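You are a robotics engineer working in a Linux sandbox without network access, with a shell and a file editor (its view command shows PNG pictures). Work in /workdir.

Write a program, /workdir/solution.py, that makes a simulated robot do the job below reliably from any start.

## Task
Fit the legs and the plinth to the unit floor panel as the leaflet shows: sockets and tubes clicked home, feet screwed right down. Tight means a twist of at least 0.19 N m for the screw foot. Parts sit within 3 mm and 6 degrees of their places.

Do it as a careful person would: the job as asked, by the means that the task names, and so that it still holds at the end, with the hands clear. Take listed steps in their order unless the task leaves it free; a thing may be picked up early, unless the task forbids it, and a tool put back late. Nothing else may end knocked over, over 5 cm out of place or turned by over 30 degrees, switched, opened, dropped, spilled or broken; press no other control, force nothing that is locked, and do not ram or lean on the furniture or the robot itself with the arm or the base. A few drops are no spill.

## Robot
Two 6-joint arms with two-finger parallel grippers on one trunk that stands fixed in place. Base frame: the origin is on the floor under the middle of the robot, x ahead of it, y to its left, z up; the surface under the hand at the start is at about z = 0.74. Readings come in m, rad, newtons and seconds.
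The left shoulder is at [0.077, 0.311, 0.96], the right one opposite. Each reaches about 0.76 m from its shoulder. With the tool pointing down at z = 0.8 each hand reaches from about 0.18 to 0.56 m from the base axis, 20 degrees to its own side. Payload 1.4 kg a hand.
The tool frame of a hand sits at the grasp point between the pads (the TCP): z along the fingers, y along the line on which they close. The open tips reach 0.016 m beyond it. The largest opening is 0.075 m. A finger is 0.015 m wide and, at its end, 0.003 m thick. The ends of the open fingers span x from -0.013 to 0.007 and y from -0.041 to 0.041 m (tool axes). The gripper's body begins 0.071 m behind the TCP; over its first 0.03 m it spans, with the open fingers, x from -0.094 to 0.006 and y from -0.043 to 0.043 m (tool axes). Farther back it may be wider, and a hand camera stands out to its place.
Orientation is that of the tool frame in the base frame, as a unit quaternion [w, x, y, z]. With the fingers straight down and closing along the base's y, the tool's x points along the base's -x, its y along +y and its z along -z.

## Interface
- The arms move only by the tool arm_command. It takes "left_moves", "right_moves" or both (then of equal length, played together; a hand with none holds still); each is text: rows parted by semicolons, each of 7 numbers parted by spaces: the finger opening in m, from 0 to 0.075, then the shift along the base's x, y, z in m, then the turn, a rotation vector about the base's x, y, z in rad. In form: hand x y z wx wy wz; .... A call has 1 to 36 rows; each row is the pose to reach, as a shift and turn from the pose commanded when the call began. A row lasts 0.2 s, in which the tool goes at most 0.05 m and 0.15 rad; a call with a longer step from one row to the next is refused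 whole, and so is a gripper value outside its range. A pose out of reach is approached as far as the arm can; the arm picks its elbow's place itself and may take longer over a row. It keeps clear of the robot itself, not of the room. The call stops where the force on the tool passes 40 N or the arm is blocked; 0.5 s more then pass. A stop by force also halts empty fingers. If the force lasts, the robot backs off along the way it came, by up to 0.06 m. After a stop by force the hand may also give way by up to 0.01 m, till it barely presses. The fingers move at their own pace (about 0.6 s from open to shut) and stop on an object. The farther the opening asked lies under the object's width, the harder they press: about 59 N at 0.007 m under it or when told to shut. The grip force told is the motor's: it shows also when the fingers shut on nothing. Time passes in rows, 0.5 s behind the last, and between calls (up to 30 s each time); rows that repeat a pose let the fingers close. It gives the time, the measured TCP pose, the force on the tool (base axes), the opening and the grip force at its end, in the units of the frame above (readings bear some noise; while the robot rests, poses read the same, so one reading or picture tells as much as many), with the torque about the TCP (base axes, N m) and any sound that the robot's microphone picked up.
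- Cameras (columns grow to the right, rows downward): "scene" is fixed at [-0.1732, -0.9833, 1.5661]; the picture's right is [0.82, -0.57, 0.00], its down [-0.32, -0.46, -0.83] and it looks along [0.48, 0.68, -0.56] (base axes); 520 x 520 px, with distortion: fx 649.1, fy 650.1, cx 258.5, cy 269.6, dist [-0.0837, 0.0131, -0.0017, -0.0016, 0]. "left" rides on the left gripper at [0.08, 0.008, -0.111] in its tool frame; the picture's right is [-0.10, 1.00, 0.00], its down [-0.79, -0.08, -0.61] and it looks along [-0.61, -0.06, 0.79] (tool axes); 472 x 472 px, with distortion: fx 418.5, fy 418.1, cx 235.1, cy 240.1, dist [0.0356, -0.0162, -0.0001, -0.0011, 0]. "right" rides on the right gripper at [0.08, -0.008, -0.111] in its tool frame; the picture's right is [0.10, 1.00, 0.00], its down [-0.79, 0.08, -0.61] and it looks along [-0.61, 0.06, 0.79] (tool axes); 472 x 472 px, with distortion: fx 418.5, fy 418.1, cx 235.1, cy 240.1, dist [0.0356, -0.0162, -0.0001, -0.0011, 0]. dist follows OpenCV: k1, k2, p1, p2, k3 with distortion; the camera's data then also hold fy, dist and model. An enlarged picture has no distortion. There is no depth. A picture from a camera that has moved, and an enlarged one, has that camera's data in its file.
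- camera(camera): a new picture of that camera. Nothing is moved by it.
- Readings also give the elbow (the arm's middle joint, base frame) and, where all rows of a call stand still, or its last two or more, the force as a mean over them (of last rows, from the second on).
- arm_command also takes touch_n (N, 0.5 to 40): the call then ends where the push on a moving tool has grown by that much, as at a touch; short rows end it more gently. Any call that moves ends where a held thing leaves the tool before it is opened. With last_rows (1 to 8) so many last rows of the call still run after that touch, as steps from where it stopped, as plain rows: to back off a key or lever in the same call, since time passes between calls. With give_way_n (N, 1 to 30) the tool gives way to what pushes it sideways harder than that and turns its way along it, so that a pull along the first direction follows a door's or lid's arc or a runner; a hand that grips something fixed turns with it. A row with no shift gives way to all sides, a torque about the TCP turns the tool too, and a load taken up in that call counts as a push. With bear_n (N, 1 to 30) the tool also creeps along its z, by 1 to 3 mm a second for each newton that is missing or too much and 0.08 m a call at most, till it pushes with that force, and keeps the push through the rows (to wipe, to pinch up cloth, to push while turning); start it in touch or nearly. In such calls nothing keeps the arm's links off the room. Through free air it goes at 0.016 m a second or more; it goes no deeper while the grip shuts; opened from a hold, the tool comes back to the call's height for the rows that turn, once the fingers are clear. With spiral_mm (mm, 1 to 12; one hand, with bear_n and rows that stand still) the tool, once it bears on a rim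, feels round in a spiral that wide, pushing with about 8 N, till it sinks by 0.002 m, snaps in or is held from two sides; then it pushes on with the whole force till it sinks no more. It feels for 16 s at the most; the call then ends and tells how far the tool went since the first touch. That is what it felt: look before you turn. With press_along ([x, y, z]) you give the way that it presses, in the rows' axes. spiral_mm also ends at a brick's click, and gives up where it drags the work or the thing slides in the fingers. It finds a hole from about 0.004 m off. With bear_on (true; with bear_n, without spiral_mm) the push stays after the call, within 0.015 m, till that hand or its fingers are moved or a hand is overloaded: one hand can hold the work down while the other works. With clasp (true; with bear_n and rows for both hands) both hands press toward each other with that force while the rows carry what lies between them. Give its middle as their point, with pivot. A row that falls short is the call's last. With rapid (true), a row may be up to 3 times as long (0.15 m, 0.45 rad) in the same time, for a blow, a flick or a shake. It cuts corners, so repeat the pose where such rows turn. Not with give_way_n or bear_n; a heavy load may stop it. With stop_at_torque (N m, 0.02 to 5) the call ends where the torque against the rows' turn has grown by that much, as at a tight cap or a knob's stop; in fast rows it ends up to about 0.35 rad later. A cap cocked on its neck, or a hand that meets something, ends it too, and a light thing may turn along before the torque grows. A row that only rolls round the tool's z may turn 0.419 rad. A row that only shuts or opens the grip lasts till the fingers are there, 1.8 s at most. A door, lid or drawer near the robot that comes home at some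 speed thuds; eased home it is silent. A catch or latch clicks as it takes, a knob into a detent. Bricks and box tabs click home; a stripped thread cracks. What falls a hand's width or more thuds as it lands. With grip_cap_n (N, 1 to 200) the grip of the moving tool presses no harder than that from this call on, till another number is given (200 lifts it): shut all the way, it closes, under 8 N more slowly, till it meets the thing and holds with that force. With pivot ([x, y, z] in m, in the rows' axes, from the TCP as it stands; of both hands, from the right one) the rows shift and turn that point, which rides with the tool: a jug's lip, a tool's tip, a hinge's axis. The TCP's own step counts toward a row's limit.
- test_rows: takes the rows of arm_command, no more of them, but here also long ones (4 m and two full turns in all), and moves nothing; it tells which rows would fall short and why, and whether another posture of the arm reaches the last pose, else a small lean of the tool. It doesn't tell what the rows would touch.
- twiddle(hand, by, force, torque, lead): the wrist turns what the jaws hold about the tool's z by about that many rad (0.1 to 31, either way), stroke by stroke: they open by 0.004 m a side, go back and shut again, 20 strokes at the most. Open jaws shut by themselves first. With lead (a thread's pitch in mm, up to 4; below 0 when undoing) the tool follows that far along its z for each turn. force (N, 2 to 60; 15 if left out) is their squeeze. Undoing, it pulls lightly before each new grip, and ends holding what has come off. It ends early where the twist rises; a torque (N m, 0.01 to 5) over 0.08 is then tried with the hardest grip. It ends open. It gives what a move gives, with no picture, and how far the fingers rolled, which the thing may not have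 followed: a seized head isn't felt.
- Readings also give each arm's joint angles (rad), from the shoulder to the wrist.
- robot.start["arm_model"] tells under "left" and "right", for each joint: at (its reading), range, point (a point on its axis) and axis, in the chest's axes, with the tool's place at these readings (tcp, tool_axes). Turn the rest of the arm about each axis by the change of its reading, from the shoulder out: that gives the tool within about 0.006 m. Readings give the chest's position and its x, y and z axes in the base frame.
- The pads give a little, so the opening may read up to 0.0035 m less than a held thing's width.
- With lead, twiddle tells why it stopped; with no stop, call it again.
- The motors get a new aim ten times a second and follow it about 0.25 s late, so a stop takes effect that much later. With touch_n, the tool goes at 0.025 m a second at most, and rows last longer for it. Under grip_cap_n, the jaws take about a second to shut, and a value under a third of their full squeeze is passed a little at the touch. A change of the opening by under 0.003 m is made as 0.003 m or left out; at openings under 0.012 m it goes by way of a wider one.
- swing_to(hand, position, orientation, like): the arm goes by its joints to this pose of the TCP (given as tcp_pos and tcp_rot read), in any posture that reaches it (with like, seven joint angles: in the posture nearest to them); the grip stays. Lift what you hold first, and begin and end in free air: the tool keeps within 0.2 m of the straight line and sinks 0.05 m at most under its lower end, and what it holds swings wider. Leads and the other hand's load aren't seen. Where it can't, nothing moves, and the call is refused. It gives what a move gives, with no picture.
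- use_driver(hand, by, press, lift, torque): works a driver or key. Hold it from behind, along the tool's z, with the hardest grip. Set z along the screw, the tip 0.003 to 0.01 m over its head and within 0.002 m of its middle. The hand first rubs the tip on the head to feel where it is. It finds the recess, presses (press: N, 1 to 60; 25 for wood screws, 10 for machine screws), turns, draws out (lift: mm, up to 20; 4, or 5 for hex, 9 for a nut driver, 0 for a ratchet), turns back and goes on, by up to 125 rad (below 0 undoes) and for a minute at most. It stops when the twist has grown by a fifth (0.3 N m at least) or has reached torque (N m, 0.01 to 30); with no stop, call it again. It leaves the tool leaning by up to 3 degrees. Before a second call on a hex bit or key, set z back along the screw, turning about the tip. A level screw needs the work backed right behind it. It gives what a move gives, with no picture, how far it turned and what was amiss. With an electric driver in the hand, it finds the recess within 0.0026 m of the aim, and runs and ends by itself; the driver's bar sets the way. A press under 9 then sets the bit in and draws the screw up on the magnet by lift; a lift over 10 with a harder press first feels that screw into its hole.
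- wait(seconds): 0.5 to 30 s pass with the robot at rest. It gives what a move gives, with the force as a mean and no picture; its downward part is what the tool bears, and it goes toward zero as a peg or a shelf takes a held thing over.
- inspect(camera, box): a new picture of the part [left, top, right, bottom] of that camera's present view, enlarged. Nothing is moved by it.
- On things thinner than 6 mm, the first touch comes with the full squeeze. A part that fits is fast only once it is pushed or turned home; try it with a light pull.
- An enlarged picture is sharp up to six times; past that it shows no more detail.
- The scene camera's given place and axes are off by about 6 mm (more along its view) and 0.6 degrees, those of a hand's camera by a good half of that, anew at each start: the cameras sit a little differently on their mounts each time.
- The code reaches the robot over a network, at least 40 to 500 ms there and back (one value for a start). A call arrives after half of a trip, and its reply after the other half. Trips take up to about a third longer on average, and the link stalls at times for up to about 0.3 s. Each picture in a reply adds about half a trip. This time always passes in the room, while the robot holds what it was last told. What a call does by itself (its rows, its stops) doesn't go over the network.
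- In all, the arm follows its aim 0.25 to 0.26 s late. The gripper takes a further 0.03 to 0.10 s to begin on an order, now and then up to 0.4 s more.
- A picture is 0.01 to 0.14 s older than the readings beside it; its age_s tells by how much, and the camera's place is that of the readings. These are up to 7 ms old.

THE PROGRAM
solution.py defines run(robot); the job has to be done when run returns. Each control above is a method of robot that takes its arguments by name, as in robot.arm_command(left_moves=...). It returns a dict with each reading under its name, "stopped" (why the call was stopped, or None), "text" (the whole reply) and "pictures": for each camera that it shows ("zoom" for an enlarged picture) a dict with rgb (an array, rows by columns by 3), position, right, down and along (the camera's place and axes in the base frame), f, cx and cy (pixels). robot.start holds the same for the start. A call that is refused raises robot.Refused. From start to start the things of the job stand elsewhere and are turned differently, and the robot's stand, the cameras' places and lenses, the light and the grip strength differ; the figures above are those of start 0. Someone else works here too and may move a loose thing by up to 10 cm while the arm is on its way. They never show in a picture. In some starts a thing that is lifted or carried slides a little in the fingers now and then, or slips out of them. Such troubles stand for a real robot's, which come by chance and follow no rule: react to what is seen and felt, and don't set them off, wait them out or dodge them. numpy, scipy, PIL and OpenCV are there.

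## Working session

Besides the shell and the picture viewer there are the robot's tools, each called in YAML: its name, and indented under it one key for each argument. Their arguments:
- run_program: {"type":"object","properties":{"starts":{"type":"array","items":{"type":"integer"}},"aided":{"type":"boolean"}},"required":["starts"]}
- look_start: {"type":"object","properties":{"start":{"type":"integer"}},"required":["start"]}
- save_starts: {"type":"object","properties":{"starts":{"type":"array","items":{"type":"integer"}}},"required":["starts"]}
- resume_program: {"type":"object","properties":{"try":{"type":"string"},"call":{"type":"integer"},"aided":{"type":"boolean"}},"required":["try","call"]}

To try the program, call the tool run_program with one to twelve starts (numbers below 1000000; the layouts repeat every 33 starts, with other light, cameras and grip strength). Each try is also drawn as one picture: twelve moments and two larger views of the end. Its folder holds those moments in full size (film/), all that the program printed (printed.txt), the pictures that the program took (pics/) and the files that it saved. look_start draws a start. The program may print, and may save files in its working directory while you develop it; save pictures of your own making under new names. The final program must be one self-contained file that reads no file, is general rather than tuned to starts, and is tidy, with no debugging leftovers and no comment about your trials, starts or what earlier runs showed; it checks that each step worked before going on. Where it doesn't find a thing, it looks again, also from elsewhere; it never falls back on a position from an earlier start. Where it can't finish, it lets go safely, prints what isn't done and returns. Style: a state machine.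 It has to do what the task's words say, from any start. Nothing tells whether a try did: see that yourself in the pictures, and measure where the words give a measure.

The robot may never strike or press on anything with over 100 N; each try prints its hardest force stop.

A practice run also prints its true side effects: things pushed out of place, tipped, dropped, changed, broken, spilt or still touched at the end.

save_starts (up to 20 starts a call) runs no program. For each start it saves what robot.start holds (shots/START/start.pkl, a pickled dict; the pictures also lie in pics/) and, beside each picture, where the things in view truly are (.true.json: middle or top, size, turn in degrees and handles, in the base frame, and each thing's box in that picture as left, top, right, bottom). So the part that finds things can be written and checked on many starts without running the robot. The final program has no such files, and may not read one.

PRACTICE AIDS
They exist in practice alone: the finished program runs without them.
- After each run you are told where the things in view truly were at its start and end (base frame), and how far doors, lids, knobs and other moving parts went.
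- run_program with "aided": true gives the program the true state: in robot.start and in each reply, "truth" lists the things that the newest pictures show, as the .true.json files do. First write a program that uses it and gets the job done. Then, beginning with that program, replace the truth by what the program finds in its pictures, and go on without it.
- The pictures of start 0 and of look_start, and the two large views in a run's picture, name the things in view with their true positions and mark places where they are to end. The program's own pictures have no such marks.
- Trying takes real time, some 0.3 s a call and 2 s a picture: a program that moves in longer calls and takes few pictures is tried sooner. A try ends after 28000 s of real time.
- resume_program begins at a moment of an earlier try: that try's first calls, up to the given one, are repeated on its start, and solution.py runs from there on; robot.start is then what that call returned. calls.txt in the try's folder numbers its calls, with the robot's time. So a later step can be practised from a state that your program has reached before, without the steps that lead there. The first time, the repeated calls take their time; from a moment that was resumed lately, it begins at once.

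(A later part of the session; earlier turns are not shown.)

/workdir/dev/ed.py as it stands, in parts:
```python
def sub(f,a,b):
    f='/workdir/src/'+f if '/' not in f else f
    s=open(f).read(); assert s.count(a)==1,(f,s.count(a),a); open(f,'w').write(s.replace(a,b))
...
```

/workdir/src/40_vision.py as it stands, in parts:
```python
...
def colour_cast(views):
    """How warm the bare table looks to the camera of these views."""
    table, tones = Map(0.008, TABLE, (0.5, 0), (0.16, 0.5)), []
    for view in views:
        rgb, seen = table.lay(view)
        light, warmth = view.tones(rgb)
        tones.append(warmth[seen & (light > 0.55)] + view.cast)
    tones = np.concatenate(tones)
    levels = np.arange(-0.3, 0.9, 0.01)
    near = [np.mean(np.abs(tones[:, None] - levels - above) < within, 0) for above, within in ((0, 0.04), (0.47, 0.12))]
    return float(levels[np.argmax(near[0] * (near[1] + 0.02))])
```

```bash
cd /workdir; python3 - <<'P'
exec(open('dev/ed.py').read())
sub('40_vision.py','warmth[seen & (light > 0.55)] + view.cast','warmth[seen & (light > 0.55) & (rgb[..., 0] < 245)] + view.cast')
P
OMP_NUM_THREADS=1 python3 dev/sv.py runs/051_start64/survey_*.pkl & OMP_NUM_THREADS=1 python3 dev/sv.py $(ls runs/04[69]*/survey_*.pkl runs/051_start[345]*/survey_*.pkl| head -8); wait; cat src/80_plinth.py
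```

```text
  former []
051_start64/survey_0338.pkl 56 wanted 15 before 14 now 15 [(array([ 0.752, -0.062,  0.805]), -85)]
  former []
051_start64/survey_0695.pkl 20 wanted 5 before 4 now 5 [(array([ 0.752, -0.061,  0.806]), -86)]
  former []
051_start64/survey_0741.pkl 20 wanted 5 before 4 now 5 [(array([ 0.752, -0.06 ,  0.805]), -85)]
  former []
051_start64/survey_0789.pkl 20 wanted 5 before 4 now 5 [(array([ 0.754, -0.063,  0.804]), -85)]
  former []
051_start64/survey_0837.pkl 20 wanted 5 before 4 now 5 [(array([ 0.758, -0.065,  0.8  ]), -86)]
  former []
046_start69/survey_0309.pkl 15 wanted 2 before 1 now 1 []
  former []
046_start89/survey_0116.pkl 56 wanted 15 before 14 now 14 [(array([ 0.648, -0.15 ,  0.805]), -89)]
# ---------------------------------------------------------------- hanging the plinth

PINS = np.array([(-0.105, -0.0095, 0.0263), (0.105, -0.0095, 0.0263)])
PIN_DEPTH = 0.0137
PLINTH_WEIGHT = 3.5
PINCH, ASKEW = 12, 38 * DEG
CLIP_LEEWAY = 36 * DEG
PLINTH_SKIN = np.column_stack(grid(np.linspace(-0.15, 0.15, 31), (0, 0.016), (0.003, 0.03, 0.06, 0.12)))
EYE = np.array([(0, 0.037, 0.016)])
LEG = Kind("leg", "black", SOCKET.pieces[1:] + [Drum(16, 40, 116), Drum(27.2, 115.3, 128.8, foot=(0.2, 0.2), crown=(7, 1.6))])


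def sight_plinth(rig, view, start, pivot, held=False):
    """The Fit of the plinth from among starts around a pose. One that is held is also sought where it may have slid to."""
    shifts = np.column_stack(grid((0, -0.01, 0.01), (0, -0.004, 0.004, -0.008, 0.008), (0, -0.005, 0.005)))
    others = [leg for leg in rig.fitted() if norm(leg.middle - origin(view.pose)) < norm(pivot - origin(view.pose)) + 0.2]
    fits = [Fit([view], PLINTH, start @ shift(*by), [0.004] * 3 + [0.015] * 3, (8, 5, 3, 2), others, pivot) for by in shifts]
    fit = max(fits, key=lambda fit: fit.matched - (norm(between(start, fit.pose)[:3]) / 0.004) ** 2)
    if held and fit.share < 0.55:
        slid = max((Fit([view], PLINTH, twisted(start @ shift(x, 0, z), np.r_[[0] * 5, turn], pivot), [0.006] * 3 + [0.04] * 3,
                        (20, 12, 8, 5, 3, 2), others, pivot)
                    for x, z, turn in zip(*grid((-0.01, 0, 0.01), np.arange(-0.048, 0.001, 0.012), (-0.08, 0, 0.08)))),
                   key=lambda fit: fit.matched)
        say("  slid?", (between(start, slid.pose) * 1e3).round(0), slid.matched, round(slid.share, 2), "near", fit.matched, round(fit.share, 2))  # dev
        fit = slid if slid.share > 0.55 and slid.matched > fit.matched + 20 else fit
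    say("  board", view.arm.name, (between(start, fit.pose) * 1e3).round(0), fit.matched, round(fit.share, 2))  # dev
    keep("board" + view.arm.name[0], view, [Thing(PLINTH, fit.pose)])  # dev
    return fit


def sight_leg(rig, views, hole):
    """The Fit of the leg at that hole."""
    base, clip = rig.seat(SOCKET, hole), rig.fitted(CLIP, hole)[0]
    others = [part for part in rig.fitted() if part.seat[1] != hole and part.seat[1] > 1] + [clip]
    leg = best_fit(views, LEG, base, [0.003, 0.003, 0.002, 0.008, 0.008, 0], others, place(clip.pose, EYE)[0])
    say("  leg", hole, (between(base, leg.pose) * 1e3).round(1), leg.matched, round(leg.share, 2))  # dev
    keep(f"leg{hole}", views[0], [Thing(LEG, leg.pose)])  # dev
    return leg


def peer_at_clip(rig, hole, facing=np.zeros(3)):
    """A close picture of the clip at that hole."""
    around = np.column_stack(grid((-0.012, 0.012), (0.03, 0.042), (0.005, 0.02, 0.035)))
    points = place(rig.seat(CLIP, hole), np.vstack([around, [(0, 0, 0.115), (0, -0.035, -0.02)]]))
    return rig.peer(points, (0.2, 0.3), facing)


def turn_of(rig, clip):
    return heading(inverse(rig.seat(*clip.seat)) @ clip.pose)


def eye_offsets(rig):
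    """How far each clip's eye is off its place, along the panel's axes."""
    return np.array([place(spin("z", turn_of(rig, rig.fitted(CLIP, hole)[0])), EYE)[0] for hole in (0, 1)]) - EYE


def worst_turn(rig):
    """The turn of the clip that is farther off its place."""
    return max((turn_of(rig, clip) for clip in rig.fitted(CLIP)), key=abs)


def sight_clip(rig, clip):
    """Takes the clip's turn on its tube from a close look. What is unclear or unexpected is looked at from other sides too."""
    hole, facing, votes = clip.seat[1], np.zeros(3), np.zeros(60)
    others = rig.fitted(TUBE) + rig.fitted(FOOT) + [Thing(BRACKETS, plinth.pose) for plinth in rig.loose(PLINTH)]
    for convincing in (60, 42, 30):
        view = peer_at_clip(rig, hole, facing)
        facing = axis_of(spin("z", 140 * DEG) @ view.pose, "z") * (1, 1, 0)
        views = [view, rig.look(view.arm, clip.middle, 0.11)]
        leg = sight_leg(rig, views, hole)
        if leg.share < 0.35:
            continue
        ring = leg.pose @ inverse(rig.seat(SOCKET, hole)) @ clip.pose
        fits = [Fit(views[1:], CLIP, ring @ spin("z", turn * DEG), [0.0005] * 3 + [0, 0, 0.05], (10, 6, 3, 2), others,
                    origin(ring)) for turn in range(0, 360, 6)]
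        matched = np.array([fit.matched + 4 * (fit is fits[0]) for fit in fits])
        votes += matched - np.median(matched)
        turn = heading(inverse(ring) @ fits[np.argmax(votes)].pose)
        say("  clip", hole, round((turn_of(rig, clip) + turn) / DEG, 1), votes.max(), votes[0], np.median(matched))  # dev
        keep(f"clip{hole}", views[1], [Thing(CLIP, fits[np.argmax(votes)].pose)])  # dev
        if votes.max() > (12 if abs(turn) < 12 * DEG else convincing):
            clip.pose = clip.pose @ spin("z", turn)
            verdict(rig, view.arm, clip)  # dev
            return
    if not votes.any():
        raise Setback("the legs are not where they were")


def blocks_clips(rig, plinth):
    """Whether the plinth stands where the eyes go as the clips are turned to their places."""
    eyes = [place(rig.seat(*clip.seat) @ spin("z", np.linspace(0, turn_of(rig, clip), 12)), EYE)[:, 0] for clip in rig.fitted(CLIP)]
    return room_around(np.vstack(eyes), 0.008, [Thing(BRACKETS, plinth.pose)]) < 0.004


def parking(rig):
    """A pose beside the plinth's seat, at which its pins are clear of the clips' way back."""
    return rig.seat(PLINTH, 0) @ shift(np.copysign(0.027, worst_turn(rig)))


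def turn_clip(rig, clip):
    """Reaches down past the foot and turns the clip toward its place, as far as one grip allows. Returns the arm used."""
    rises, hole, turn = (LIFT, 0.06, 0.1), clip.seat[1], turn_of(rig, clip)
    for (tilt, opening), most in itertools.product(((59, 0.068), (56, 0.064), (54, 0.06)), np.array([70, 50, 35, 22, 12]) * DEG):
        grips = spin("z", np.arange(0, 360, 3) * DEG) @ across(0.017, [tilt], 0.042)[0] @ shift(z=-0.002)
        by = np.clip(-turn, -most, most)
        poses = clip.pose @ spin("z", np.linspace(0, by, 6))
        checks = list(itertools.product(poses[[0, -1]], rises)) + [(pose, 0.0) for pose in poses[1:-1]]
        costs = np.array([sum(effort(arm, pose @ grips, rise, rig.obstacles(clip) + [Thing(CLIP, pose)], opening, spare=0.6)
                              for pose, rise in checks) for arm in rig.arms])
        if np.isfinite(costs).any():
            break
    else:
        raise Setback("the clip cannot be reached")
    hand, best = np.unravel_index(np.argmin(costs), costs.shape)
    arm, grip = rig.arms[hand], grips[best]
    say("  TURN CLIP", hole, arm.name, round(by / DEG), "of", round(turn / DEG), opening, tilt, round(costs.min()))  # dev
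    arm.opening = opening
    rig.travel(arm, arm.solve(way_out(clip.pose @ grip, rises[-1])[1])[0])
    leg, top = sight_leg(rig, [rig.look(arm)], hole), shift(z=0.12)
    if leg.share > 0.35:
        rig.place_panel(moved(rig.panel.pose, origin(leg.pose @ top) - origin(rig.seat(SOCKET, hole) @ top)))
    reach_for(rig, arm, clip.pose @ grip)
    rig.set_jaws({arm: 0.0}, GENTLE)
    say("  shut", round(arm.width, 4), (between(clip.pose @ grip, arm.tool) * 1e3).round(1), arm.force)  # dev
    if abs(arm.width - 0.0415) < 0.004:
        clip.pose = clip.pose @ spin("z", swivel(rig, arm, clip, grip, 0.0, by, 4 * DEG)[0])
    let_go(rig, arm, opening, rises[-1])
    return arm


def look_at_plinth(rig, plinth):
    """Takes the plinth's pose from a wide view."""
    points = place(plinth.pose, np.column_stack(grid(np.linspace(-0.16, 0.16, 7), (-0.02,), (0.01, 0.06, 0.13))))
    relocate(rig, rig.peer(points, (0.3, 0.42), axis_of(plinth.pose, "y")), plinth)


def pin_miss(rig, view, hole, plinth):
    """How far the pin at that hole is off its place, along the panel's axes, if the plinth stands on the panel; or None."""
    views = [view, rig.look(view.arm, place(rig.seat(PLINTH, 0), PINS * (1.1, 3, 2.4))[hole], 0.15)]
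    leg = sight_leg(rig, views, hole)
    seat = leg.pose @ shift(*-HOLES[hole]) @ PLINTH_SEAT
    start = seat @ shift(*place(inverse(rig.seat(PLINTH, 0)), origin(plinth.pose)[None])[0] * (1, 1, 0))
    board = best_fit(views, PLINTH, start, [0.002, 0.002, 0, 0.006, 0.006, 0.006], rig.fitted(), place(start, PINS)[hole])
    miss = (place(inverse(seat) @ board.pose, PINS) - PINS)[hole]
    say("  pin", hole, view.arm.name, (miss * 1e3).round(1), (between(seat, board.pose)[3:] / DEG).round(1), board.matched, round(board.share, 2))  # dev
    keep(f"pin{hole}", views[1], [Thing(PLINTH, board.pose), Thing(LEG, leg.pose)])  # dev
    verdict(rig, view.arm, Thing(PLINTH, rig.seat(PLINTH, 0)))  # dev
    return miss if leg.share > 0.28 and board.share > 0.45 else None


def sight_pin(rig, hole, plinth):
    """A close picture of the leg at that hole with the plinth's end behind it, and the pin's miss in it.

    What is unclear, or shows the pin beside its eye, is looked at from other places too.
    """
    points = np.array([(0.15, -0.003, z) for z in (0.01, 0.05, 0.09, 0.12)] + [(0.13, -0.003, 0.003), (0.12, -0.003, 0.12),
                      (0.105, -0.0465, 0.135), (0.105, -0.08, 0.005), (0.135, -0.0465, 0.005)]) * (2 * hole - 1, 1, 1)
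    for aside in (0.0, 1.0, -0.5):
        facing = rig.panel.pose[:3, :3] @ (aside * (1 - 2 * hole), 1, 0)
        view = rig.peer(place(rig.seat(PLINTH, 0), points), (0.22, 0.34), facing)
        miss = pin_miss(rig, view, hole, plinth)
        if miss is not None and abs(miss[1]) < 0.0045:
            return view, miss
    raise Setback("the plinth is not at its seat", plinth.middle)


def pinch(skew, shallower=0.0):
    """For fingers askew on an end of the plinth: how far they reach past its corner, how much of its length lies
    between them, and their width."""
    overlap = 0.021 - 0.007 * skew - shallower
    bite = (overlap + 0.016 * np.sin(skew)) / np.cos(skew)
    return overlap, bite, 0.016 * np.cos(skew) + bite * np.sin(skew)


def skew_of(grip):
    return np.arcsin(min(abs(grip[0, 1]), 0.9))


def grips_at_end(side):
    """Grips on one end of the plinth, by styles and skews, with their widths and drawbacks. Askew, a hand reaches farther."""
    heights, tilts = (column[:, None] for column in grid([0.07, 0.08, 0.09, 0.105, 0.118], np.arange(40, 90, 4) * DEG))
    skews = np.arange(0, 61, 5) * DEG + 0 * tilts
    overlap, bite, widths = pinch(skews)
    poses = (shift(side * (0.15 - bite / 2), 0.008, heights) @ spin("z", np.pi / 2 + side * (np.pi / 2 - skews))
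             @ shift(overlap / 2) @ pointing(0, tilts) @ shift(0.011, 0, -0.0165))
    return poses, widths, 2.5 * skews ** 2 + 30 * np.maximum(heights - 0.105, 0)


def grips_on_top(places=(0,), drawback=2):
    places, turns, tilts = (column[:, None] for column in grid(places, [0, np.pi], np.arange(-20, 61, 5) * DEG))
    poses = shift(places, 0.008, 0.104) @ pointing(turns, tilts) @ shift(*-PAD)
    return poses, np.full(tilts.shape, 0.016), drawback + tilts ** 2 / 2


def blindness(arm, grips):
    """The share of the nearest pin and leg that lies outside the picture of a hand with these grips."""
    points = np.array([(0.105, -0.0095, z) for z in (0.015, 0.03, 0.05)] + [(0.105, y, 0.05) for y in (-0.03, -0.05, -0.07)])
    seen = place(inverse(grips @ arm.mount), points * (-arm.side, 1, 1))
    return np.mean(np.any(np.abs(seen[..., :2]) > 0.54 * seen[..., 2:], -1), -1)


def easiest_hold(arm, family, start, way, end, things):
    """The cost of the easiest grip of a family, that grip at each pose of the way, and its width at the start.

    Where one skew does not suit both the start and the end, the hand swivels on the plinth as it goes.
    """
    poses, spans, drawbacks = family
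    taking, leaving = (drawbacks + effort(arm, pose @ poses, 0.0, things + [Thing(PLINTH, pose)], spans + 0.014, 0, 0.6)
                       for pose in (start, end))
    swivels = np.abs(np.subtract.outer(*[np.arange(poses.shape[1])] * 2))
    costs = taking[:, :, None] + (leaving + 2 * blindness(arm, poses) * swivels.any())[:, None] + 0.3 * swivels + (swivels > 0)
    for best in np.argsort(costs, None)[:min(np.isfinite(costs).sum(), 200)]:
        style, first, last = np.unravel_index(best, costs.shape)
        grips = blend(poses[style, first], poses[style, last], np.linspace(0, 1, len(way)))
        joints, room = arm.solve(way @ grips)
        if room.min() > 0.02 and clearance(arm, joints, things, spans[style, first]).min() > 0.002:
            return costs.flat[best], grips, spans[style, first]
    return np.inf, None, None


def plinth_room(poses, things):
    """How far the plinth keeps from the things at each pose."""
    return room_around(place(poses, np.vstack([PLINTH_SKIN, BRACKETS.corners[::4]])), 0, things)


def plinth_way(start, end, things):
    """Poses that lead from over one pose of the plinth to over another, as low as the things allow."""
    for height in (TABLE + 0.055, TABLE + 0.17):
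        first, last = (moved(pose, (height - pose[2, 3]) * UP) for pose in (start, end))
        way = np.concatenate([first[None], glide(first, last, 0.02)])
        if plinth_room(way, [thing for thing in things if thing.kind is FOOT]).min() > 0.003:
            break
    return way


class Carry:
    """The easiest way for one of the teams of hands to bring the plinth from one pose to another, and the doing of it.

    grips: each hand's pose on the plinth. trim: by how much the hands are told to go beyond, so that they get there.
    """

    def __init__(self, rig, start, end, final=False, teams=None):
        self.rig, self.goal, self.final, self.trim = rig, end, final, np.zeros(6)
        things = [thing for thing in rig.things if thing.kind is not PLINTH]
        self.way = end[None] if teams else plinth_way(start, end @ shift(y=0.012 * final), things)
        right, left = rig.arms
        options = [{arm: easiest_hold(arm, family, start, self.way, end, things) for arm, family in team.items()} for team in
                   teams or ({right: grips_at_end(1), left: grips_at_end(-1)}, {right: grips_on_top()}, {left: grips_on_top()})]
        costs = [sum(hold[0] for hold in option.values()) for option in options]
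        self.cost, self.holds = min(costs), options[np.argmin(costs)]
        self.plinth, self.grips = None, {}

    @property
    def pose(self):
        """Where the hands have the plinth."""
        marks = 0.03 * np.vstack([np.eye(3), -np.eye(3)])
        own, now = (place(np.array(tools), marks).reshape(-1, 3)
                    for tools in (list(self.grips.values()), [arm.tool for arm in self.grips]))
        pose = shift(*now.mean(0))
        pose[:3, :3] = Rotation.align_vectors(now - now.mean(0), own - own.mean(0))[0].as_matrix()
        return pose @ shift(*-own.mean(0))

    def know(self, pose):
        self.plinth.pose = pose
        self.grips = {arm: inverse(pose) @ arm.tool for arm in self.holds}

    def go(self, *poses, step=0.012, bearing=PLINTH_WEIGHT, shove=0.0, grips=None):
        """Takes the plinth straight from pose to pose, bearing so much of its weight, shoving it lengthwise and
        swivelling to other grips.

        So that it is not squeezed out, hands that sit askew press toward each other and shut only so far.
        """
        path = np.vstack([glide(start, end, step) for start, end in zip((self.pose,) + poses, poses)])
        path = np.array([twisted(pose, self.trim, origin(pose)) for pose in path])
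        before, self.grips = self.grips, grips or self.grips
        clasp = PINCH * max(np.sin(max(map(skew_of, self.grips.values()))) - 0.35, 0) * (len(self.grips) > 1)
        for arm, grip in self.grips.items():
            if arm.load:
                arm.opening = pinch(skew_of(grip), 0.007)[2] * (skew_of(grip) > ASKEW)
            lengthwise = (shove - clasp * np.sign(grip[0, 3])) * axis_of(path[-1], "x")
            arm.push = np.r_[bearing / len(self.grips) * UP + lengthwise, 0, 0, 0]
        shares = np.linspace(0, 1, len(path) + 1)[1:]
        self.rig.move({arm: arm.solve(path @ blend(before[arm], grip, shares))[0] for arm, grip in self.grips.items()})
        self.plinth.pose = self.pose

    def settle(self, pose, within=0.0012):
        """Takes the plinth to the pose and nudges it until it is there."""
        self.go(pose, step=0.006)
        for _ in range(3):
            say("  settle", (between(pose, self.pose) * 1e3).round(1), [round(arm.width, 4) for arm in self.grips])  # dev
            if norm(place(pose, PINS) - place(self.pose, PINS)).max() < within:
                break
            self.trim = np.clip(self.trim + 0.7 * between(self.pose, pose), *np.outer((-1, 1), [0.03] * 3 + [0.1] * 3))
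            self.go(pose)

    def grasp(self, plinth, squeeze):
        rig, self.plinth, tools = self.rig, plinth, {}
        for arm in rig.arms:
            rig.park(arm)
        for arm, (_, grips, width) in self.holds.items():
            arm.opening, tool = min(width + 0.022, OPEN), plinth.pose @ grips[0]
            rig.travel(arm, arm.solve(way_out(tool, 0)[1])[0], alone=False)
            view = rig.look(arm)
            fit = sight_plinth(rig, view, plinth.pose, origin(tool))
            if fit.share < 0.4:
                raise Setback("the plinth is not where it was", plinth.middle)
            tools[arm] = moved(tool, origin(fit.pose @ grips[0]) - origin(tool))
        for arm, tool in tools.items():
            rig.slide(arm, way_out(tool, 0)[1], tool, step=0.008)
            arm.push = np.zeros(6)
            rig.settle(arm, tool, 0.002)
        rig.set_jaws({arm: width * (skew_of(grips[0]) > ASKEW) for arm, (_, grips, width) in self.holds.items()}, squeeze)
        say("  shut", [(round(arm.width, 4), round(float(self.holds[arm][2]), 4), (between(tools[arm], arm.tool) * 1e3).round(0)) for arm in tools])  # dev
        self.know(plinth.pose)
        if any(not max(0.012, self.holds[arm][2] - 0.012) < arm.width < self.holds[arm][2] + 0.01 for arm in tools):
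            self.let_go()
            raise Setback("the plinth was missed", plinth.middle)
        self.go(plinth.pose, bearing=0)
        say("  clasped", [(round(arm.width, 4), (between(tools[arm], arm.tool) * 1e3).round(0)) for arm in tools])  # dev
        for arm in tools:
            arm.load, arm.held_width = Thing(PLINTH, inverse(self.grips[arm])), 0.016

    def take(self, plinth):
        start = plinth.pose
        self.grasp(plinth, PINCH if len(self.holds) > 1 else FIRM)
        self.go(start)
        verdict(self.rig, self.rig.arms[0], Thing(PLINTH, self.pose))  # dev
        self.go(moved(start, 0.015 * UP), self.way[0], step=0.006)
        for k, pose in enumerate(self.way[1:]):
            self.go(pose, step=0.008, grips={arm: grips[k + 1] @ inverse(grips[k]) @ self.grips[arm]
                                             for arm, (_, grips, _) in self.holds.items()})
            say("  carried", [round(arm.width, 4) for arm in self.grips], (between(pose, self.pose) * 1e3).round(0))  # dev
            if len(self.grips) > 1 and (abs(self.pose[2, 3] - pose[2, 3]) > 0.007 or k == len(self.way) - 2):
                self.look()

    def let_go(self):
        for arm in self.grips:
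            arm.load, arm.push = None, np.zeros(6)
        self.rig.move({arm: arm.joints for arm in self.grips})
        self.rig.set_jaws({arm: min(max(arm.width, 0.016) + 0.016, OPEN) for arm in self.grips})
        for arm in self.grips:
            arm.push = None
            self.rig.slide(arm, way_out(arm.tool, 0)[1], step=0.008)

    def look(self):
        """Takes from a picture of each pin how the hands have the plinth. Returns the holes, views and Fits that showed it."""
        rig, start, seen = self.rig, self.pose, []
        for hole in (0, 1):
            try:
                view = rig.look(rig.arms[1 - hole]) if len(self.grips) > 1 else peer_at_clip(rig, hole)
            except Setback:
                continue
            board = sight_plinth(rig, view, start, place(start, PINS)[hole], held=True)
            if board.share > 0.4:
                seen.append((hole, view, board))
        if seen:
            self.know(blend(seen[0][2].pose, seen[-1][2].pose, [0.5])[0])
        return seen

    def lower(self, rest):
        """Stands the plinth at a pose, by a way that keeps its pins over the clips, and lets go."""
        height = max(self.pose[2, 3], rest[2, 3] + PIN_DEPTH + HOVER)
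        self.go(moved(self.pose, (height - self.pose[2, 3]) * UP), step=0.006)
        self.settle(moved(rest, (height - rest[2, 3]) * UP), 0.003)
        self.settle(moved(rest, 0.008 * UP), 0.002)
        self.go(moved(rest, -0.003 * UP), step=0.004, bearing=0)
        self.plinth.pose = moved(rest, (origin(self.pose) - origin(rest)) * (1, 1, 0))
        self.let_go()

    def sight(self):
        """Looks at both pins and legs. Returns the mouths of the eyes, as the hands' readings have them."""
        rig, seen = self.rig, self.look()
        if not seen:
            raise Setback("the plinth has shifted in the fingers", self.plinth.middle)
        eyes = np.array([place(rig.fitted(CLIP, hole)[0].pose, EYE)[0] for hole in (0, 1)])
        slopes = self.goal[:3, :3] @ np.eye(5)[[(0, 1, 2), (0, 3, 4)],]
        normal, pull = np.diag(np.array([0.002] + [0.005] * 4) ** -2), np.zeros(5)
        for hole, view, board in seen:
            leg, ray = sight_leg(rig, [view], hole), unit(eyes[hole] - origin(view.pose))
            if leg.share > 0.35:
                miss = (place(leg.pose @ inverse(rig.seat(SOCKET, hole)), eyes) - eyes
                        - place(board.pose, PINS) + place(self.pose, PINS))[hole]
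                weight = slopes[hole].T @ inverse(board.doubt + leg.doubt + np.eye(3) * 0.0004 ** 2 + np.outer(ray, ray) * 0.005 ** 2)
                normal, pull = normal + weight @ slopes[hole], pull + weight @ miss
        say("  eyes", (np.linalg.solve(normal, pull) * 1e3).round(1), (np.sqrt(np.diag(inverse(normal))) * 1e3).round(1), "pins off", (((place(self.pose, PINS) - eyes - slopes @ np.linalg.solve(normal, pull)) @ self.goal[:3, :3]) * 1e3).round(1).tolist())  # dev
        verdict(rig, seen[0][1].arm, Thing(PLINTH, rig.seat(PLINTH, 0)))  # dev
        return eyes + slopes @ np.linalg.solve(normal, pull)

    def over(self, points, offsets):
        """The upright pose that has the pins at the points, each off by so much along the panel's axes."""
        first, second = points + np.array(offsets) @ self.goal[:3, :3].T
        along = unit(second - first)
        return (shift(*(first + second) / 2) @ spin("z", np.arctan2(along[1], along[0])) @ spin("y", -np.arcsin(along[2]))
                @ shift(*-PINS.mean(0)))

    def misses(self, eyes):
        """How far the pins' tips are off the mouths of the eyes, along the panel's axes."""
        return (place(self.pose, PINS) - eyes) @ self.goal[:3, :3]

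    def swing(self, eyes, offsets, holes):
        """Turns the clips at these holes so that their eyes follow pins with these offsets, which are thereby used up."""
        before = eye_offsets(self.rig)
        for hole in holes:
            sine = np.clip((before[hole, 0] + offsets[hole, 0]) / EYE[0, 1], -0.8, 0.8)
            self.rig.fitted(CLIP, hole)[0].pose = self.rig.seat(CLIP, hole) @ spin("z", -np.arcsin(sine))
            offsets[hole, 0] = 0.0
        eyes += (eye_offsets(self.rig) - before) @ self.goal[:3, :3].T

    def hang(self):
        """Dabs each pin on its eye until it sinks in. Returns the mouths of the eyes.

        The eye that is farther off its place comes first, and is then drawn along by its pin. The plinth draws near by
        steps, since its face would turn a clip that it brushed.
        """
        self.settle(moved(self.goal @ shift(y=0.012), (PIN_DEPTH + HOVER + 0.005) * UP), 0.003)
        eyes, offsets = self.sight(), np.zeros((2, 3))
        sunk, searches = np.zeros(2, bool), [Search(0.0018, 0.002) for _ in PINS]
        for attempt in range(10):
            lead = int(np.argmax(np.abs(eye_offsets(self.rig)[:, 0]) - sunk))
            apart = ((eyes[1] - eyes[0]) @ self.goal[:3, 0] - norm(PINS[1] - PINS[0])) * (2 * lead - 1)
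            both = abs(apart) < 0.003 and not sunk.any()
            offsets[lead, :2] = searches[lead].best() - (both * apart / 2, 0)
            offsets[1 - lead, 0] = offsets[lead, 0] + apart
            if not sunk.any():
                offsets[1 - lead, 1] = 0.0 if both else 0.004
            offsets[:, 2] = np.where(sunk, -0.008, 0.007)
            self.swing(eyes, offsets, np.flatnonzero(sunk))
            if attempt % 2 == 0 and not sunk.any():
                self.settle(self.over(eyes, offsets + (0, 0.006, 0)), 0.003)
                eyes = self.sight()
            self.settle(self.over(eyes, offsets + np.outer(~sunk, (0, 0.003, 0))), 0.002)
            self.settle(self.over(eyes, offsets))
            offsets[:, 2] = np.where(sunk | both | (np.arange(2) == lead), -0.011, 0.003)
            self.go(self.over(eyes, offsets), step=0.004, bearing=PLINTH_WEIGHT * (1 - len(self.grips) / 4))
            misses = self.misses(eyes)
            sunk = (misses[:, 2] < -0.0055) & (offsets[:, 2] < 0) & (sunk | (norm(misses[:, :2]) < 0.008))
            say("  peck", lead, (offsets[lead, :2] * 1e3).round(1), (misses * 1e3).round(1).tolist(), sunk, round(apart * 1e3, 1))  # dev
            if sunk.all():
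                return eyes
            if not sunk[lead]:
                searches[lead].misses.append(misses[lead, :2])
            offsets = np.c_[misses[:, :2], np.where(sunk, -0.008, 0.007)]
            self.go(self.over(eyes, offsets), step=0.005)
        self.go(self.over(eyes, [(0, 0.003, HOVER)] * 2), step=0.005)
        raise Setback("the plinth's pins did not go in")

    def rock(self, pose):
        """Rocks the plinth on the panel, so that no pin stays jammed and no clip cocked."""
        for angle in (0.0, -0.05, 0.025, 0.0):
            self.go(pose @ spin("x", angle), step=0.004, bearing=0)

    def stand(self, eyes):
        """Centres the plinth by its pins, stands it on the panel and, if both pins are right in, lets go."""
        offsets = self.misses(eyes)
        offsets[:, 0] -= np.mean((0.8 * offsets + eye_offsets(self.rig))[:, 0])
        offsets[:, 2] = -0.011
        self.swing(eyes, offsets, (0, 1))
        truly(self, "dabbed")  # dev
        self.go(self.over(eyes, offsets), step=0.002)
        offsets[:, 2] = -PIN_DEPTH - 0.002
        self.rock(self.over(eyes, offsets))
        say("  stood", (self.misses(eyes) * 1e3).round(1).tolist())  # dev
        if self.misses(eyes)[:, 2].max() > -0.0105 and self.misses(self.sight())[:, 2].mean() > -0.0105:
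            self.go(self.over(eyes, offsets * (1, 1, 0) + HOVER * UP), step=0.005)
            raise Setback("the plinth's pins have jammed")
        self.plinth.pose = self.goal
        self.let_go()
        truly(self, "free")  # dev


def plan_carry(rig, plinth):
    """The first Carry toward the plinth's seat: straight there, or to a rest between the legs for a new grip.

    While a clip is to be turned, the Carry leads out of its way.
    """
    final = abs(worst_turn(rig)) < CLIP_LEEWAY
    seat = rig.seat(PLINTH, 0) if final else parking(rig)
    direct = Carry(rig, plinth.pose, seat, final)
    ways = [(direct.cost, direct)]
    x, y, turns = grid((-0.03, 0.03), (-0.05, 0, 0.05), np.arange(-120, -59, 15) * DEG)
    rests = rig.panel.pose @ shift(x, y) @ spin("z", turns)
    for rest in rests[plinth_room(moved(rests, 0.005 * UP), rig.fitted()) > 0.007] if direct.cost == np.inf else ():
        first = Carry(rig, plinth.pose, rest)
        if first.cost < np.inf:
            ways.append((first.cost + Carry(rig, rest, seat, final).cost, first))
    cost, carry = min(ways, key=lambda way: way[0])
    if cost == np.inf:
        raise Setback("the plinth cannot be brought to its seat")
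    return carry


def set_straight(rig, plinth):
    """Slides the hung plinth lengthwise with one hand, while the other watches an end."""
    families = (grips_on_top((-0.05, 0, 0.05), 0), grips_at_end(1), grips_at_end(-1))
    carry = Carry(rig, plinth.pose, plinth.pose, teams=[{arm: grips} for arm in rig.arms for grips in families])
    if carry.cost == np.inf:
        raise Setback("the plinth cannot be reached")
    holder, = carry.holds
    say("  STRAIGHT", describe(carry))  # dev
    carry.grasp(plinth, PINCH)
    try:
        hole = int(np.argmax(norm(place(plinth.pose, PINS) - (origin(holder.tool) + holder.base) / 2)))
        (view, miss), target = sight_pin(rig, hole, plinth), carry.pose
        for _ in range(10):
            if miss is None or abs(miss[0]) < 0.0008 or abs(miss[1]) > 0.005:
                break
            plinth.pose = rig.seat(PLINTH, 0) @ shift(*miss)
            target = target @ shift(-np.clip(0.7 * miss[0], -0.003, 0.003))
            carry.go(target, step=0.001, bearing=0, shove=-np.sign(miss[0]))
            miss = pin_miss(rig, rig.look(view.arm), hole, plinth)
    finally:
        carry.let_go()
    truly(carry, "nudged")  # devls: cannot access 'runs/051_start[345]*/survey_*.pkl': No such file or directory
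```

```bash
cd /workdir; for s in 50; do n=$(grep -n CARRY runs/051_start$s/trace.txt | head -1 | cut -d: -f1); tail -n +$n runs/051_start$s/trace.txt | grep -Ev "settle|carried|  leg |  board|former" | cut -c1-175; done
```

```text
[876 2029s] CARRY right x0.15 h0.070 t56 m20>20 blind0.0 | left x-0.15 h0.069 t60 m10>10 blind0.0 cost 2.9 z0.80 final
[887 2058s]   shut [(0.0236, 0.0238, array([  1.,   0.,   3.,  -5., -10.,   6.])), (0.0186, 0.0197, array([ 2., -0., -2.,  1.,  4.,  6.]))]
[888 2060s]   clasped [(0.0236, array([ 0.,  1.,  2., -5., -8.,  6.])), (0.0186, array([ 2., -0., -2.,  1.,  4.,  6.]))]
[890 2061s]   TRUE short navy plinth [ 1.1  1.1 -0.3] yaw -3 tilt 0 panel [0.453, -0.066] -88.0000
[902 2079s]   eyes [ 1.9 -4.2  0.8  7.1 -8.7] [1.7 0.5 0.9 0.5 0.8] pins off [[-0.8, 17.2, 10.3], [-19.4, 14.1, 17.7]]
[903 2079s]   TRUE short navy plinth [ 2.8 12.6 27. ] yaw -1 tilt 1 panel [0.453, -0.066] -88.0000
[909 2088s]   eyes [-0.3 -3.4 -1.4  4.3 -0.4] [1.7 0.5 0.6 0.5 0.6] pins off [[21.3, 9.4, 7.9], [2.5, 9.0, -0.9]]
[910 2088s]   TRUE short navy plinth [24.5  4.9 18. ] yaw -1 tilt 2 panel [0.453, -0.066] -88.0000
[918 2103s]   peck 1 [0. 0.] [[19.3, 1.9, 0.8], [0.2, -1.6, -13.4]] [False  True] 18.6000
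[928 2120s]   peck 0 [0. 0.] [[4.2, -1.9, -13.0], [4.1, -1.8, -12.3]] [ True  True] -18.6000
[930 2120s]   TRULY dabbed [16.3 -5.2  1. ] tilt 1 | clip0 z0 yaw 5 tilt 0 | clip1 z0 yaw -29 tilt 0
[935 2130s]   stood [[1.2, -0.1, -13.5], [1.2, -0.1, -14.5]]
[941 2137s]   TRULY free [15.5 -3.2 -0. ] tilt 0 | clip0 z0 yaw 5 tilt 0 | clip1 z0 yaw -27 tilt 0
[945 2147s]   pin 0 left [ 3.3 -2.3 -0. ] [ 0.2 -0.5  0.1] 121 0.4100
[946 2147s]   TRUE short navy plinth [15.5 -3.2 -0. ] yaw -1 tilt 0 panel [0.453, -0.058] -86.0000
[949 2154s]   pin 0 left [-14.5  -4.9   0.5] [ 1.4  0.1 -0.2] 125 0.3800
[950 2154s]   TRUE short navy plinth [15.5 -3.2 -0. ] yaw -1 tilt 0 panel [0.453, -0.058] -86.0000
[954 2167s]   pin 0 right [ 0.7 -0.5 -0. ] [-0.2 -0.8  0.6] 83 0.5600
[955 2167s]   TRUE short navy plinth [15.5 -3.2 -0. ] yaw -1 tilt 0 panel [0.453, -0.058] -86.0000
[958 2174s]   pin 1 right [14.4 -5.7  0.2] [-0.1 -0.5  1.3] 248 0.9300
[959 2174s]   TRUE short navy plinth [15.5 -3.2 -0. ] yaw -1 tilt 0 panel [0.453, -0.058] -86.0000
[962 2179s]   pin 1 right [14.9 -4.7  0.3] [-1.  -0.5  1.2] 279 0.7600
[963 2179s]   TRUE short navy plinth [15.5 -3.2 -0. ] yaw -1 tilt 0 panel [0.453, -0.058] -86.0000
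[966 2185s]   pin 1 right [14.2 -7.1  0.4] [-0.5 -0.3  1.4] 164 0.7100
[967 2185s]   TRUE short navy plinth [15.5 -3.2 -0. ] yaw -1 tilt 0 panel [0.453, -0.058] -86.0000
[967 2185s] SETBACK check_plinth the plinth is not at its seat 
[972 2198s]   find_panel 2 [-0.7  6.6  0.   0.   0.  42.4] [np.float64(0.76), np.float64(0.7)]
[980 2221s]   find_panel 5 [-0.8  6.9  0.   0.   0.  38.2] [np.float64(0.78), np.float64(0.66)]
[1022 2306s] survey 20 0 missing [('plinth', 1)]
[1025 2312s]   clip 0 6.1000 36.0000 2.0000 30.0000
[1026 2312s]   TRUE plinth clip [ 1.2 -0.4  0. ] yaw 5 tilt 0 panel [0.453, -0.058] -86.0000
[1029 2318s]   clip 1 -27.3000 18.0000 5.0000 33.0000
[1033 2329s]   clip 1 -27.6000 32.5000 13.5000 25.5000
[1037 2341s]   clip 1 -26.8000 58.5000 14.5000 19.0000
[1038 2341s]   TRUE plinth clip [-0.1 -1.2  0. ] yaw -27 tilt 0 panel [0.453, -0.058] -86.0000
[1041 2353s]   relocate plinth [ 4. -0.  1.  4. -3. -5.] 119 0.9400
[1041 2353s] CARRY right x0.15 h0.076 t40 m10>10 blind0.0 | left x-0.15 h0.108 t48 m10>10 blind0.0 cost 2.4 z0.80 final
[1052 2384s]   shut [(0.0198, 0.0197, array([-1.,  0., -5.,  0.,  6.,  0.])), (0.0196, 0.0197, array([-0., -0., -3.,  4.,  6.,  3.]))]
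[1053 2385s]   clasped [(0.0198, array([-1.,  0., -4.,  0.,  5.,  0.])), (0.0196, array([-0., -0., -3.,  4.,  6.,  3.]))]
[1055 2387s]   TRUE short navy plinth [ 0.1 -4.1 -1.1] yaw -1 tilt 1 panel [0.453, -0.058] -86.0000
[1062 2395s]   eyes [-0.8 -2.7 -1.6 -1.2  0.4] [1.7 0.7 1.5 0.5 1.1] pins off [[3.7, 15.7, 14.3], [-16.9, 17.8, 10.7]]
[1063 2395s]   TRUE short navy plinth [ 1.5 12.8 26. ] yaw 0 tilt 0 panel [0.453, -0.058] -86.0000
[1067 2401s]   eyes [-2.  -2.  -3.3  3.3 -2.2] [1.7 0.6 1.3 0.5 1.1] pins off [[23.9, 9.9, 8.0], [3.2, 5.2, 11.0]]
[1068 2401s]   TRUE short navy plinth [18.9  3.6 21. ] yaw -2 tilt 1 panel [0.453, -0.058] -86.0000
[1077 2418s]   peck 1 [0. 0.] [[22.2, 1.2, 2.5], [1.3, 0.5, -10.0]] [False  True] 20.6000
[1087 2435s]   peck 0 [0. 0.] [[-1.8, -1.9, -8.2], [-1.9, 1.0, -10.2]] [ True  True] -20.6000
[1089 2435s]   TRULY dabbed [17.9 -3.9  1. ] tilt 1 | clip0 z0 yaw 5 tilt 0 | clip1 z0 yaw -31 tilt 0
[1094 2446s]   stood [[-2.8, -0.5, -9.0], [-2.7, 0.2, -12.0]]
[1096 2446s]   eyes [ -5.8 -11.1  -4.9   5.5   5.7] [1.7 0.6 0.9 0.5 1.3] pins off [[2.9, 5.2, -9.6], [3.0, -6.4, -21.8]]
[1097 2446s]   TRUE short navy plinth [20.  -3.2 -0. ] yaw -3 tilt 0 panel [0.451, -0.042] -82.0000
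[1103 2456s]   TRULY free [20.  -3.2 -0. ] tilt 0 | clip0 z0 yaw 5 tilt 0 | clip1 z0 yaw -35 tilt 0
[1107 2469s]   pin 0 left [  0.5 -11.7   0.1] [-0.9 -0.4  0.7] 189 0.7400
[1108 2469s]   TRUE short navy plinth [20.  -3.2 -0. ] yaw -3 tilt 0 panel [0.451, -0.042] -82.0000
[1111 2475s]   pin 0 left [ 1.3  1.3 -0. ] [-0.1 -1.2  0. ] 145 0.3700
[1112 2475s]   TRUE short navy plinth [20.  -3.2 -0. ] yaw -3 tilt 0 panel [0.451, -0.042] -82.0000
[1115 2480s]   pin 0 left [-9.4 -7.4 -0. ] [-0.4 -2.2  0.4] 250 0.7700
[1116 2480s]   TRUE short navy plinth [20.  -3.2 -0. ] yaw -3 tilt 0 panel [0.451, -0.042] -82.0000
[1116 2480s] SETBACK check_plinth the plinth is not at its seat 
[1122 2497s]   find_panel 2 [-2.2 18.1  0.   0.   0.  78.3] [np.float64(0.7), np.float64(0.71)]
[1130 2518s]   find_panel 5 [-3.  18.8  0.   0.   0.  73.2] [np.float64(0.64), np.float64(0.5)]
[1144 2562s]   find_panel 11 [-2.1 16.8  0.   0.   0.  66.9] [np.float64(0.63), np.float64(0.44)]
[1184 2642s] survey 19 0 missing [('plinth', 0)]
[1187 2647s]   clip 0 4.8000 48.0000 48.0000 33.0000
[1188 2647s]   TRUE plinth clip [0.4 0.4 0. ] yaw 5 tilt 0 panel [0.451, -0.042] -82.0000
[1191 2654s]   clip 1 -33.6000 20.0000 4.0000 25.0000
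[1195 2666s]   clip 1 -34.8000 64.5000 7.5000 16.5000
[1196 2666s]   TRUE plinth clip [ 0.2 -0.9  0. ] yaw -35 tilt 0 panel [0.451, -0.042] -82.0000
[1199 2677s]   relocate plinth [ 4.  2.  1. -6. -2. -6.] 114 0.9600
[1199 2677s] CARRY right x0.15 h0.090 t56 m15>15 blind0.0 | left x-0.15 h0.074 t44 m5>5 blind0.0 cost 2.5 z0.80 final
[1213 2713s]   shut [(0.022, 0.0217, array([ 1., -0.,  0., -1., -3., -0.])), (0.0167, 0.0178, array([ -0.,  -2.,   2.,  -3.,  -9., -19.]))]
[1214 2714s]   clasped [(0.022, array([ 1., -0.,  0., -1., -3., -0.])), (0.0167, array([ -1.,  -3.,   2.,  -3.,  -9., -21.]))]
[1216 2716s]   TRUE short navy plinth [ 2.2 -4.7 -0.5] yaw -3 tilt 0 panel [0.451, -0.042] -82.0000
[1224 2726s]   eyes [-0.8 -2.2 -1.5 -3.2  2.2] [1.7 0.6 1.  0.5 1. ] pins off [[4.0, 15.6, 12.4], [-20.2, 22.8, 10.5]]
[1225 2726s]   TRUE short navy plinth [ 3.3 14.3 26. ] yaw 0 tilt 1 panel [0.451, -0.042] -82.0000
[1231 2734s]   eyes [-0.7 -2.9 -1.4 -2.4 -1.4] [1.7 0.7 1.  0.5 0.8] pins off [[25.6, 10.3, 0.9], [1.0, 5.7, 4.6]]
[1232 2734s]   TRUE short navy plinth [24.   3.3 17. ] yaw -3 tilt 1 panel [0.451, -0.042] -82.0000
[1238 2746s]   peck 1 [0. 0.] [[24.1, -0.6, -1.7], [-0.6, -3.4, -12.9]] [False  True] 24.2000
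[1248 2762s]   peck 0 [0. 0.] [[-0.9, -0.9, -2.5], [-1.1, -3.5, -11.8]] [False  True] -24.2000
[1258 2779s]   peck 0 [1.  0.5] [[-0.2, -1.6, -12.2], [-1.2, -5.4, -13.5]] [ True  True] -0.0000
[1260 2779s]   TRULY dabbed [ 6.3 -0.3 -0. ] tilt 0 | clip0 z0 yaw 7 tilt 0 | clip1 z1 yaw -9 tilt 5
[1265 2789s]   stood [[-0.6, -1.9, -13.0], [-0.6, -5.3, -14.0]]
[1271 2796s]   TRULY free [ 8.3 -0.5 -0. ] tilt 0 | clip0 z0 yaw 7 tilt 0 | clip1 z0 yaw -13 tilt 0
[1275 2808s]   pin 0 left [ 7.9  2.2 -0.1] [ 0.4 -0.8 -0.9] 193 0.7900
[1276 2808s]   TRUE short navy plinth [ 8.3 -0.6 -0. ] yaw -1 tilt 0 panel [0.446, -0.035] -82.0000
[1280 2818s]   pin 1 right [ 8.  -5.7  0.1] [ 0.8 -1.4  0.4] 180 0.6200
[1281 2818s]   TRUE short navy plinth [ 8.3 -0.6 -0. ] yaw -1 tilt 0 panel [0.446, -0.035] -82.0000
[1284 2823s]   pin 1 right [ 8.8 -3.8  0.2] [ 0.1 -0.3  0.2] 199 0.6700
[1285 2823s]   TRUE short navy plinth [ 8.3 -0.6 -0. ] yaw -1 tilt 0 panel [0.446, -0.035] -82.0000
[1289 2834s]   clip 0 7.5000 45.0000 4.0000 44.0000
[1293 2847s]   clip 0 7.4000 60.0000 12.0000 42.0000
[1294 2847s]   TRUE plinth clip [ 0.6 -1.6  0. ] yaw 7 tilt 0 panel [0.446, -0.035] -82.0000
[1297 2854s]   clip 1 -13.2000 26.0000 26.0000 25.0000
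[1298 2854s]   TRUE plinth clip [ 0.5 -1.1  0. ] yaw -13 tilt 0 panel [0.446, -0.035] -82.0000
[1298 2854s] SETBACK check_plinth the plinth is not at its seat with its pins in the eyes 
[1302 2864s]   find_panel 2 [-1.8  8.4  0.   0.   0.  -2.6] [np.float64(0.7), np.float64(0.61)]
[1309 2883s]   find_panel 5 [-4.   7.5  0.   0.   0.   8.4] [np.float64(0.71), np.float64(0.57)]
[1347 2957s] survey 18 0 missing [('plinth', 1)]
[1350 2964s]   clip 0 7.2000 47.0000 45.0000 34.0000
[1351 2964s]   TRUE plinth clip [ 0.6 -1.6  0. ] yaw 7 tilt 0 panel [0.446, -0.035] -82.0000
[1354 2971s]   clip 1 -12.6000 15.0000 15.0000 18.0000
[1355 2971s]   TRUE plinth clip [ 0.6 -1.2  0. ] yaw -13 tilt 0 panel [0.446, -0.035] -82.0000
[1358 2984s]   relocate plinth [ 2. -2.  0.  0.  1. -4.] 93 0.9100
[1358 2984s] CARRY right x0.15 h0.090 t56 m15>15 blind0.0 | left x-0.15 h0.084 t44 m5>5 blind0.0 cost 2.4 z0.80 final
[1372 3020s]   shut [(0.0219, 0.0217, array([-1., -1., -7.,  0.,  8.,  3.])), (0.0175, 0.0178, array([0., 0., 1., 1., 7., 1.]))]
[1373 3021s]   clasped [(0.0219, array([-1., -1., -7.,  0.,  8.,  3.])), (0.0177, array([0., 0., 1., 1., 7., 1.]))]
[1375 3022s]   TRUE short navy plinth [-1.9 -1.5 -0.3] yaw -1 tilt 0 panel [0.446, -0.035] -82.0000
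[1385 3036s]   eyes [-0.1 -2.5 -3.2 -4.5 -1.6] [1.7 0.6 1.1 0.5 1.3] pins off [[5.9, 17.0, 17.5], [-6.9, 19.8, 19.0]]
[1386 3036s]   TRUE short navy plinth [ 0.6 16.7 31. ] yaw 1 tilt 1 panel [0.446, -0.035] -82.0000
[1389 3040s]   eyes [ 1.3 -3.3 -2.7 -1.7 -7. ] [1.7 0.6 1.1 0.5 0.8] pins off [[12.0, 13.0, 6.8], [-1.0, 2.4, 12.9]]
[1390 3040s]   TRUE short navy plinth [ 8.4  7.5 20. ] yaw -2 tilt 1 panel [0.446, -0.035] -82.0000
[1399 3056s]   peck 1 [0. 0.] [[11.5, 0.7, 2.5], [-1.7, -2.3, -6.2]] [False  True] 12.7000
[1409 3072s]   peck 0 [0. 0.] [[-2.3, 0.9, -11.7], [-2.3, -1.9, -10.9]] [ True  True] -12.7000
[1411 3072s]   TRULY dabbed [-4.9 -0.7 -0. ] tilt 0 | clip0 z1 yaw 7 tilt 5 | clip1 z0 yaw 5 tilt 0
[1416 3083s]   stood [[-2.9, 2.2, -12.0], [-2.9, -1.6, -11.4]]
[1422 3090s]   TRULY free [-2.8  0.  -0. ] tilt 0 | clip0 z0 yaw 5 tilt 0 | clip1 z0 yaw 6 tilt 0
[1426 3102s]   pin 0 left [-3.8 -1.6  0.1] [ 0.3 -0.2 -0.2] 226 0.7100
[1427 3102s]   TRUE short navy plinth [-2.8 -0.  -0. ] yaw 0 tilt 0 panel [0.446, -0.035] -82.0000
[1431 3112s]   pin 1 right [-2.5  0.8 -0. ] [-0.2 -0.6  0.3] 231 0.8900
[1432 3112s]   TRUE short navy plinth [-2.8 -0.  -0. ] yaw 0 tilt 0 panel [0.446, -0.035] -82.0000
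[1435 3118s]   clip 0 4.8000 29.0000 29.0000 31.0000
[1436 3118s]   TRUE plinth clip [ 0.2 -0.6  0. ] yaw 5 tilt 0 panel [0.446, -0.035] -82.0000
[1439 3124s]   clip 1 4.9000 27.0000 27.0000 25.0000
[1440 3124s]   TRUE plinth clip [-0.6  0.3  0. ] yaw 6 tilt 0 panel [0.446, -0.035] -82.0000
[1440 3124s]   STRAIGHT left x-0.15 h0.084 t44 m5>5 blind0.0 cost 0.9 z0.76 rest
[1445 3143s]   shut [(0.0175, 0.0178, array([-0.,  0., -3.,  5.,  8.,  8.]))]
[1446 3145s]   clasped [(0.0175, array([-0.,  0., -3.,  5.,  8.,  8.]))]
[1449 3150s]   pin 1 right [-2.6  1.  -0. ] [ 0.3 -0.3  0.3] 125 0.9500
[1450 3150s]   TRUE short navy plinth [-2.8 -0.  -0. ] yaw 0 tilt 0 panel [0.446, -0.035] -82.0000
[1453 3153s]   pin 1 right [-2.6  0.8 -0. ] [ 0.3 -0.5  0.2] 125 0.9500
[1454 3153s]   TRUE short navy plinth [-2.8 -0.  -0. ] yaw 0 tilt 0 panel [0.446, -0.035] -82.0000
[1457 3156s]   pin 1 right [-2.5  1.  -0. ] [ 0.3 -0.5  0.3] 125 0.9600
[1458 3156s]   TRUE short navy plinth [-2.8 -0.  -0. ] yaw 0 tilt 0 panel [0.446, -0.035] -82.0000
[1461 3160s]   pin 1 right [-2.5  0.8 -0. ] [ 0.3 -0.5  0.2] 124 0.9500
[1462 3160s]   TRUE short navy plinth [-2.8 -0.  -0. ] yaw 0 tilt 0 panel [0.446, -0.035] -82.0000
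[1465 3164s]   pin 1 right [-2.4  1.2 -0. ] [ 0.2 -0.2  0.3] 129 0.9600
[1466 3164s]   TRUE short navy plinth [-2.8 -0.  -0. ] yaw 0 tilt 0 panel [0.446, -0.035] -82.0000
[1469 3169s]   pin 1 right [-3.1 -0.2 -0. ] [-0.1 -0.6  0.3] 118 0.9200
[1470 3169s]   TRUE short navy plinth [-2.8 -0.  -0. ] yaw 0 tilt 0 panel [0.446, -0.035] -82.0000
[1473 3174s]   pin 1 right [-2.   1.4 -0. ] [ 0.3 -0.1  0.3] 131 0.9600
[1474 3174s]   TRUE short navy plinth [-1.6  0.8 -0. ] yaw 0 tilt 0 panel [0.446, -0.035] -82.0000
[1477 3179s]   pin 1 right [-2.7 -0.1 -0. ] [-0.1 -0.5  0.2] 117 0.9200
[1478 3179s]   TRUE short navy plinth [-1.6  0.8 -0. ] yaw 0 tilt 0 panel [0.446, -0.035] -82.0000
[1481 3185s]   pin 1 right [-2.1  1.  -0. ] [ 0.2 -0.3  0.2] 132 0.9600
[1482 3185s]   TRUE short navy plinth [-1.6  0.8 -0. ] yaw 0 tilt 0 panel [0.446, -0.035] -82.0000
[1485 3191s]   pin 1 right [-2.   1.3 -0. ] [0.2 0.1 0.2] 132 0.9600
[1486 3191s]   TRUE short navy plinth [-1.6  0.8 -0. ] yaw 0 tilt 1 panel [0.446, -0.035] -82.0000
[1489 3197s]   pin 1 right [-1.8  1.  -0. ] [ 0.1 -0.1  0.1] 134 0.9800
[1490 3197s]   TRUE short navy plinth [-1.6  0.8 -0. ] yaw 0 tilt 1 panel [0.446, -0.035] -82.0000
[1495 3204s]   TRULY nudged [-1.8 -0.1 -0. ] tilt 0 | clip0 z0 yaw 4 tilt 0 | clip1 z0 yaw 5 tilt 0
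[1499 3214s]   pin 0 left [-2.5 -1.7  0.1] [ 0.2 -1.1 -0.7] 227 0.8400
[1500 3214s]   TRUE short navy plinth [-1.8 -0.2 -0. ] yaw 0 tilt 0 panel [0.446, -0.035] -82.0000
[1504 3224s]   pin 1 right [-1.1 -1.2  0. ] [-0.3  0.4  0.3] 187 0.8400
[1505 3224s]   TRUE short navy plinth [-1.8 -0.2 -0. ] yaw 0 tilt 0 panel [0.446, -0.035] -82.0000
[1508 3231s]   clip 0 2.4000 34.0000 34.0000 21.0000
[1509 3231s]   TRUE plinth clip [-0.3 -0.7  0. ] yaw 4 tilt 0 panel [0.446, -0.035] -82.0000
[1512 3238s]   clip 1 3.6000 15.0000 15.0000 33.0000
[1513 3238s]   TRUE plinth clip [0.1 0.1 0. ] yaw 5 tilt 0 panel [0.446, -0.035] -82.0000
[1514 3244s] END [] 4 setbacks
[1514 3244s] cpu 236.7278
```

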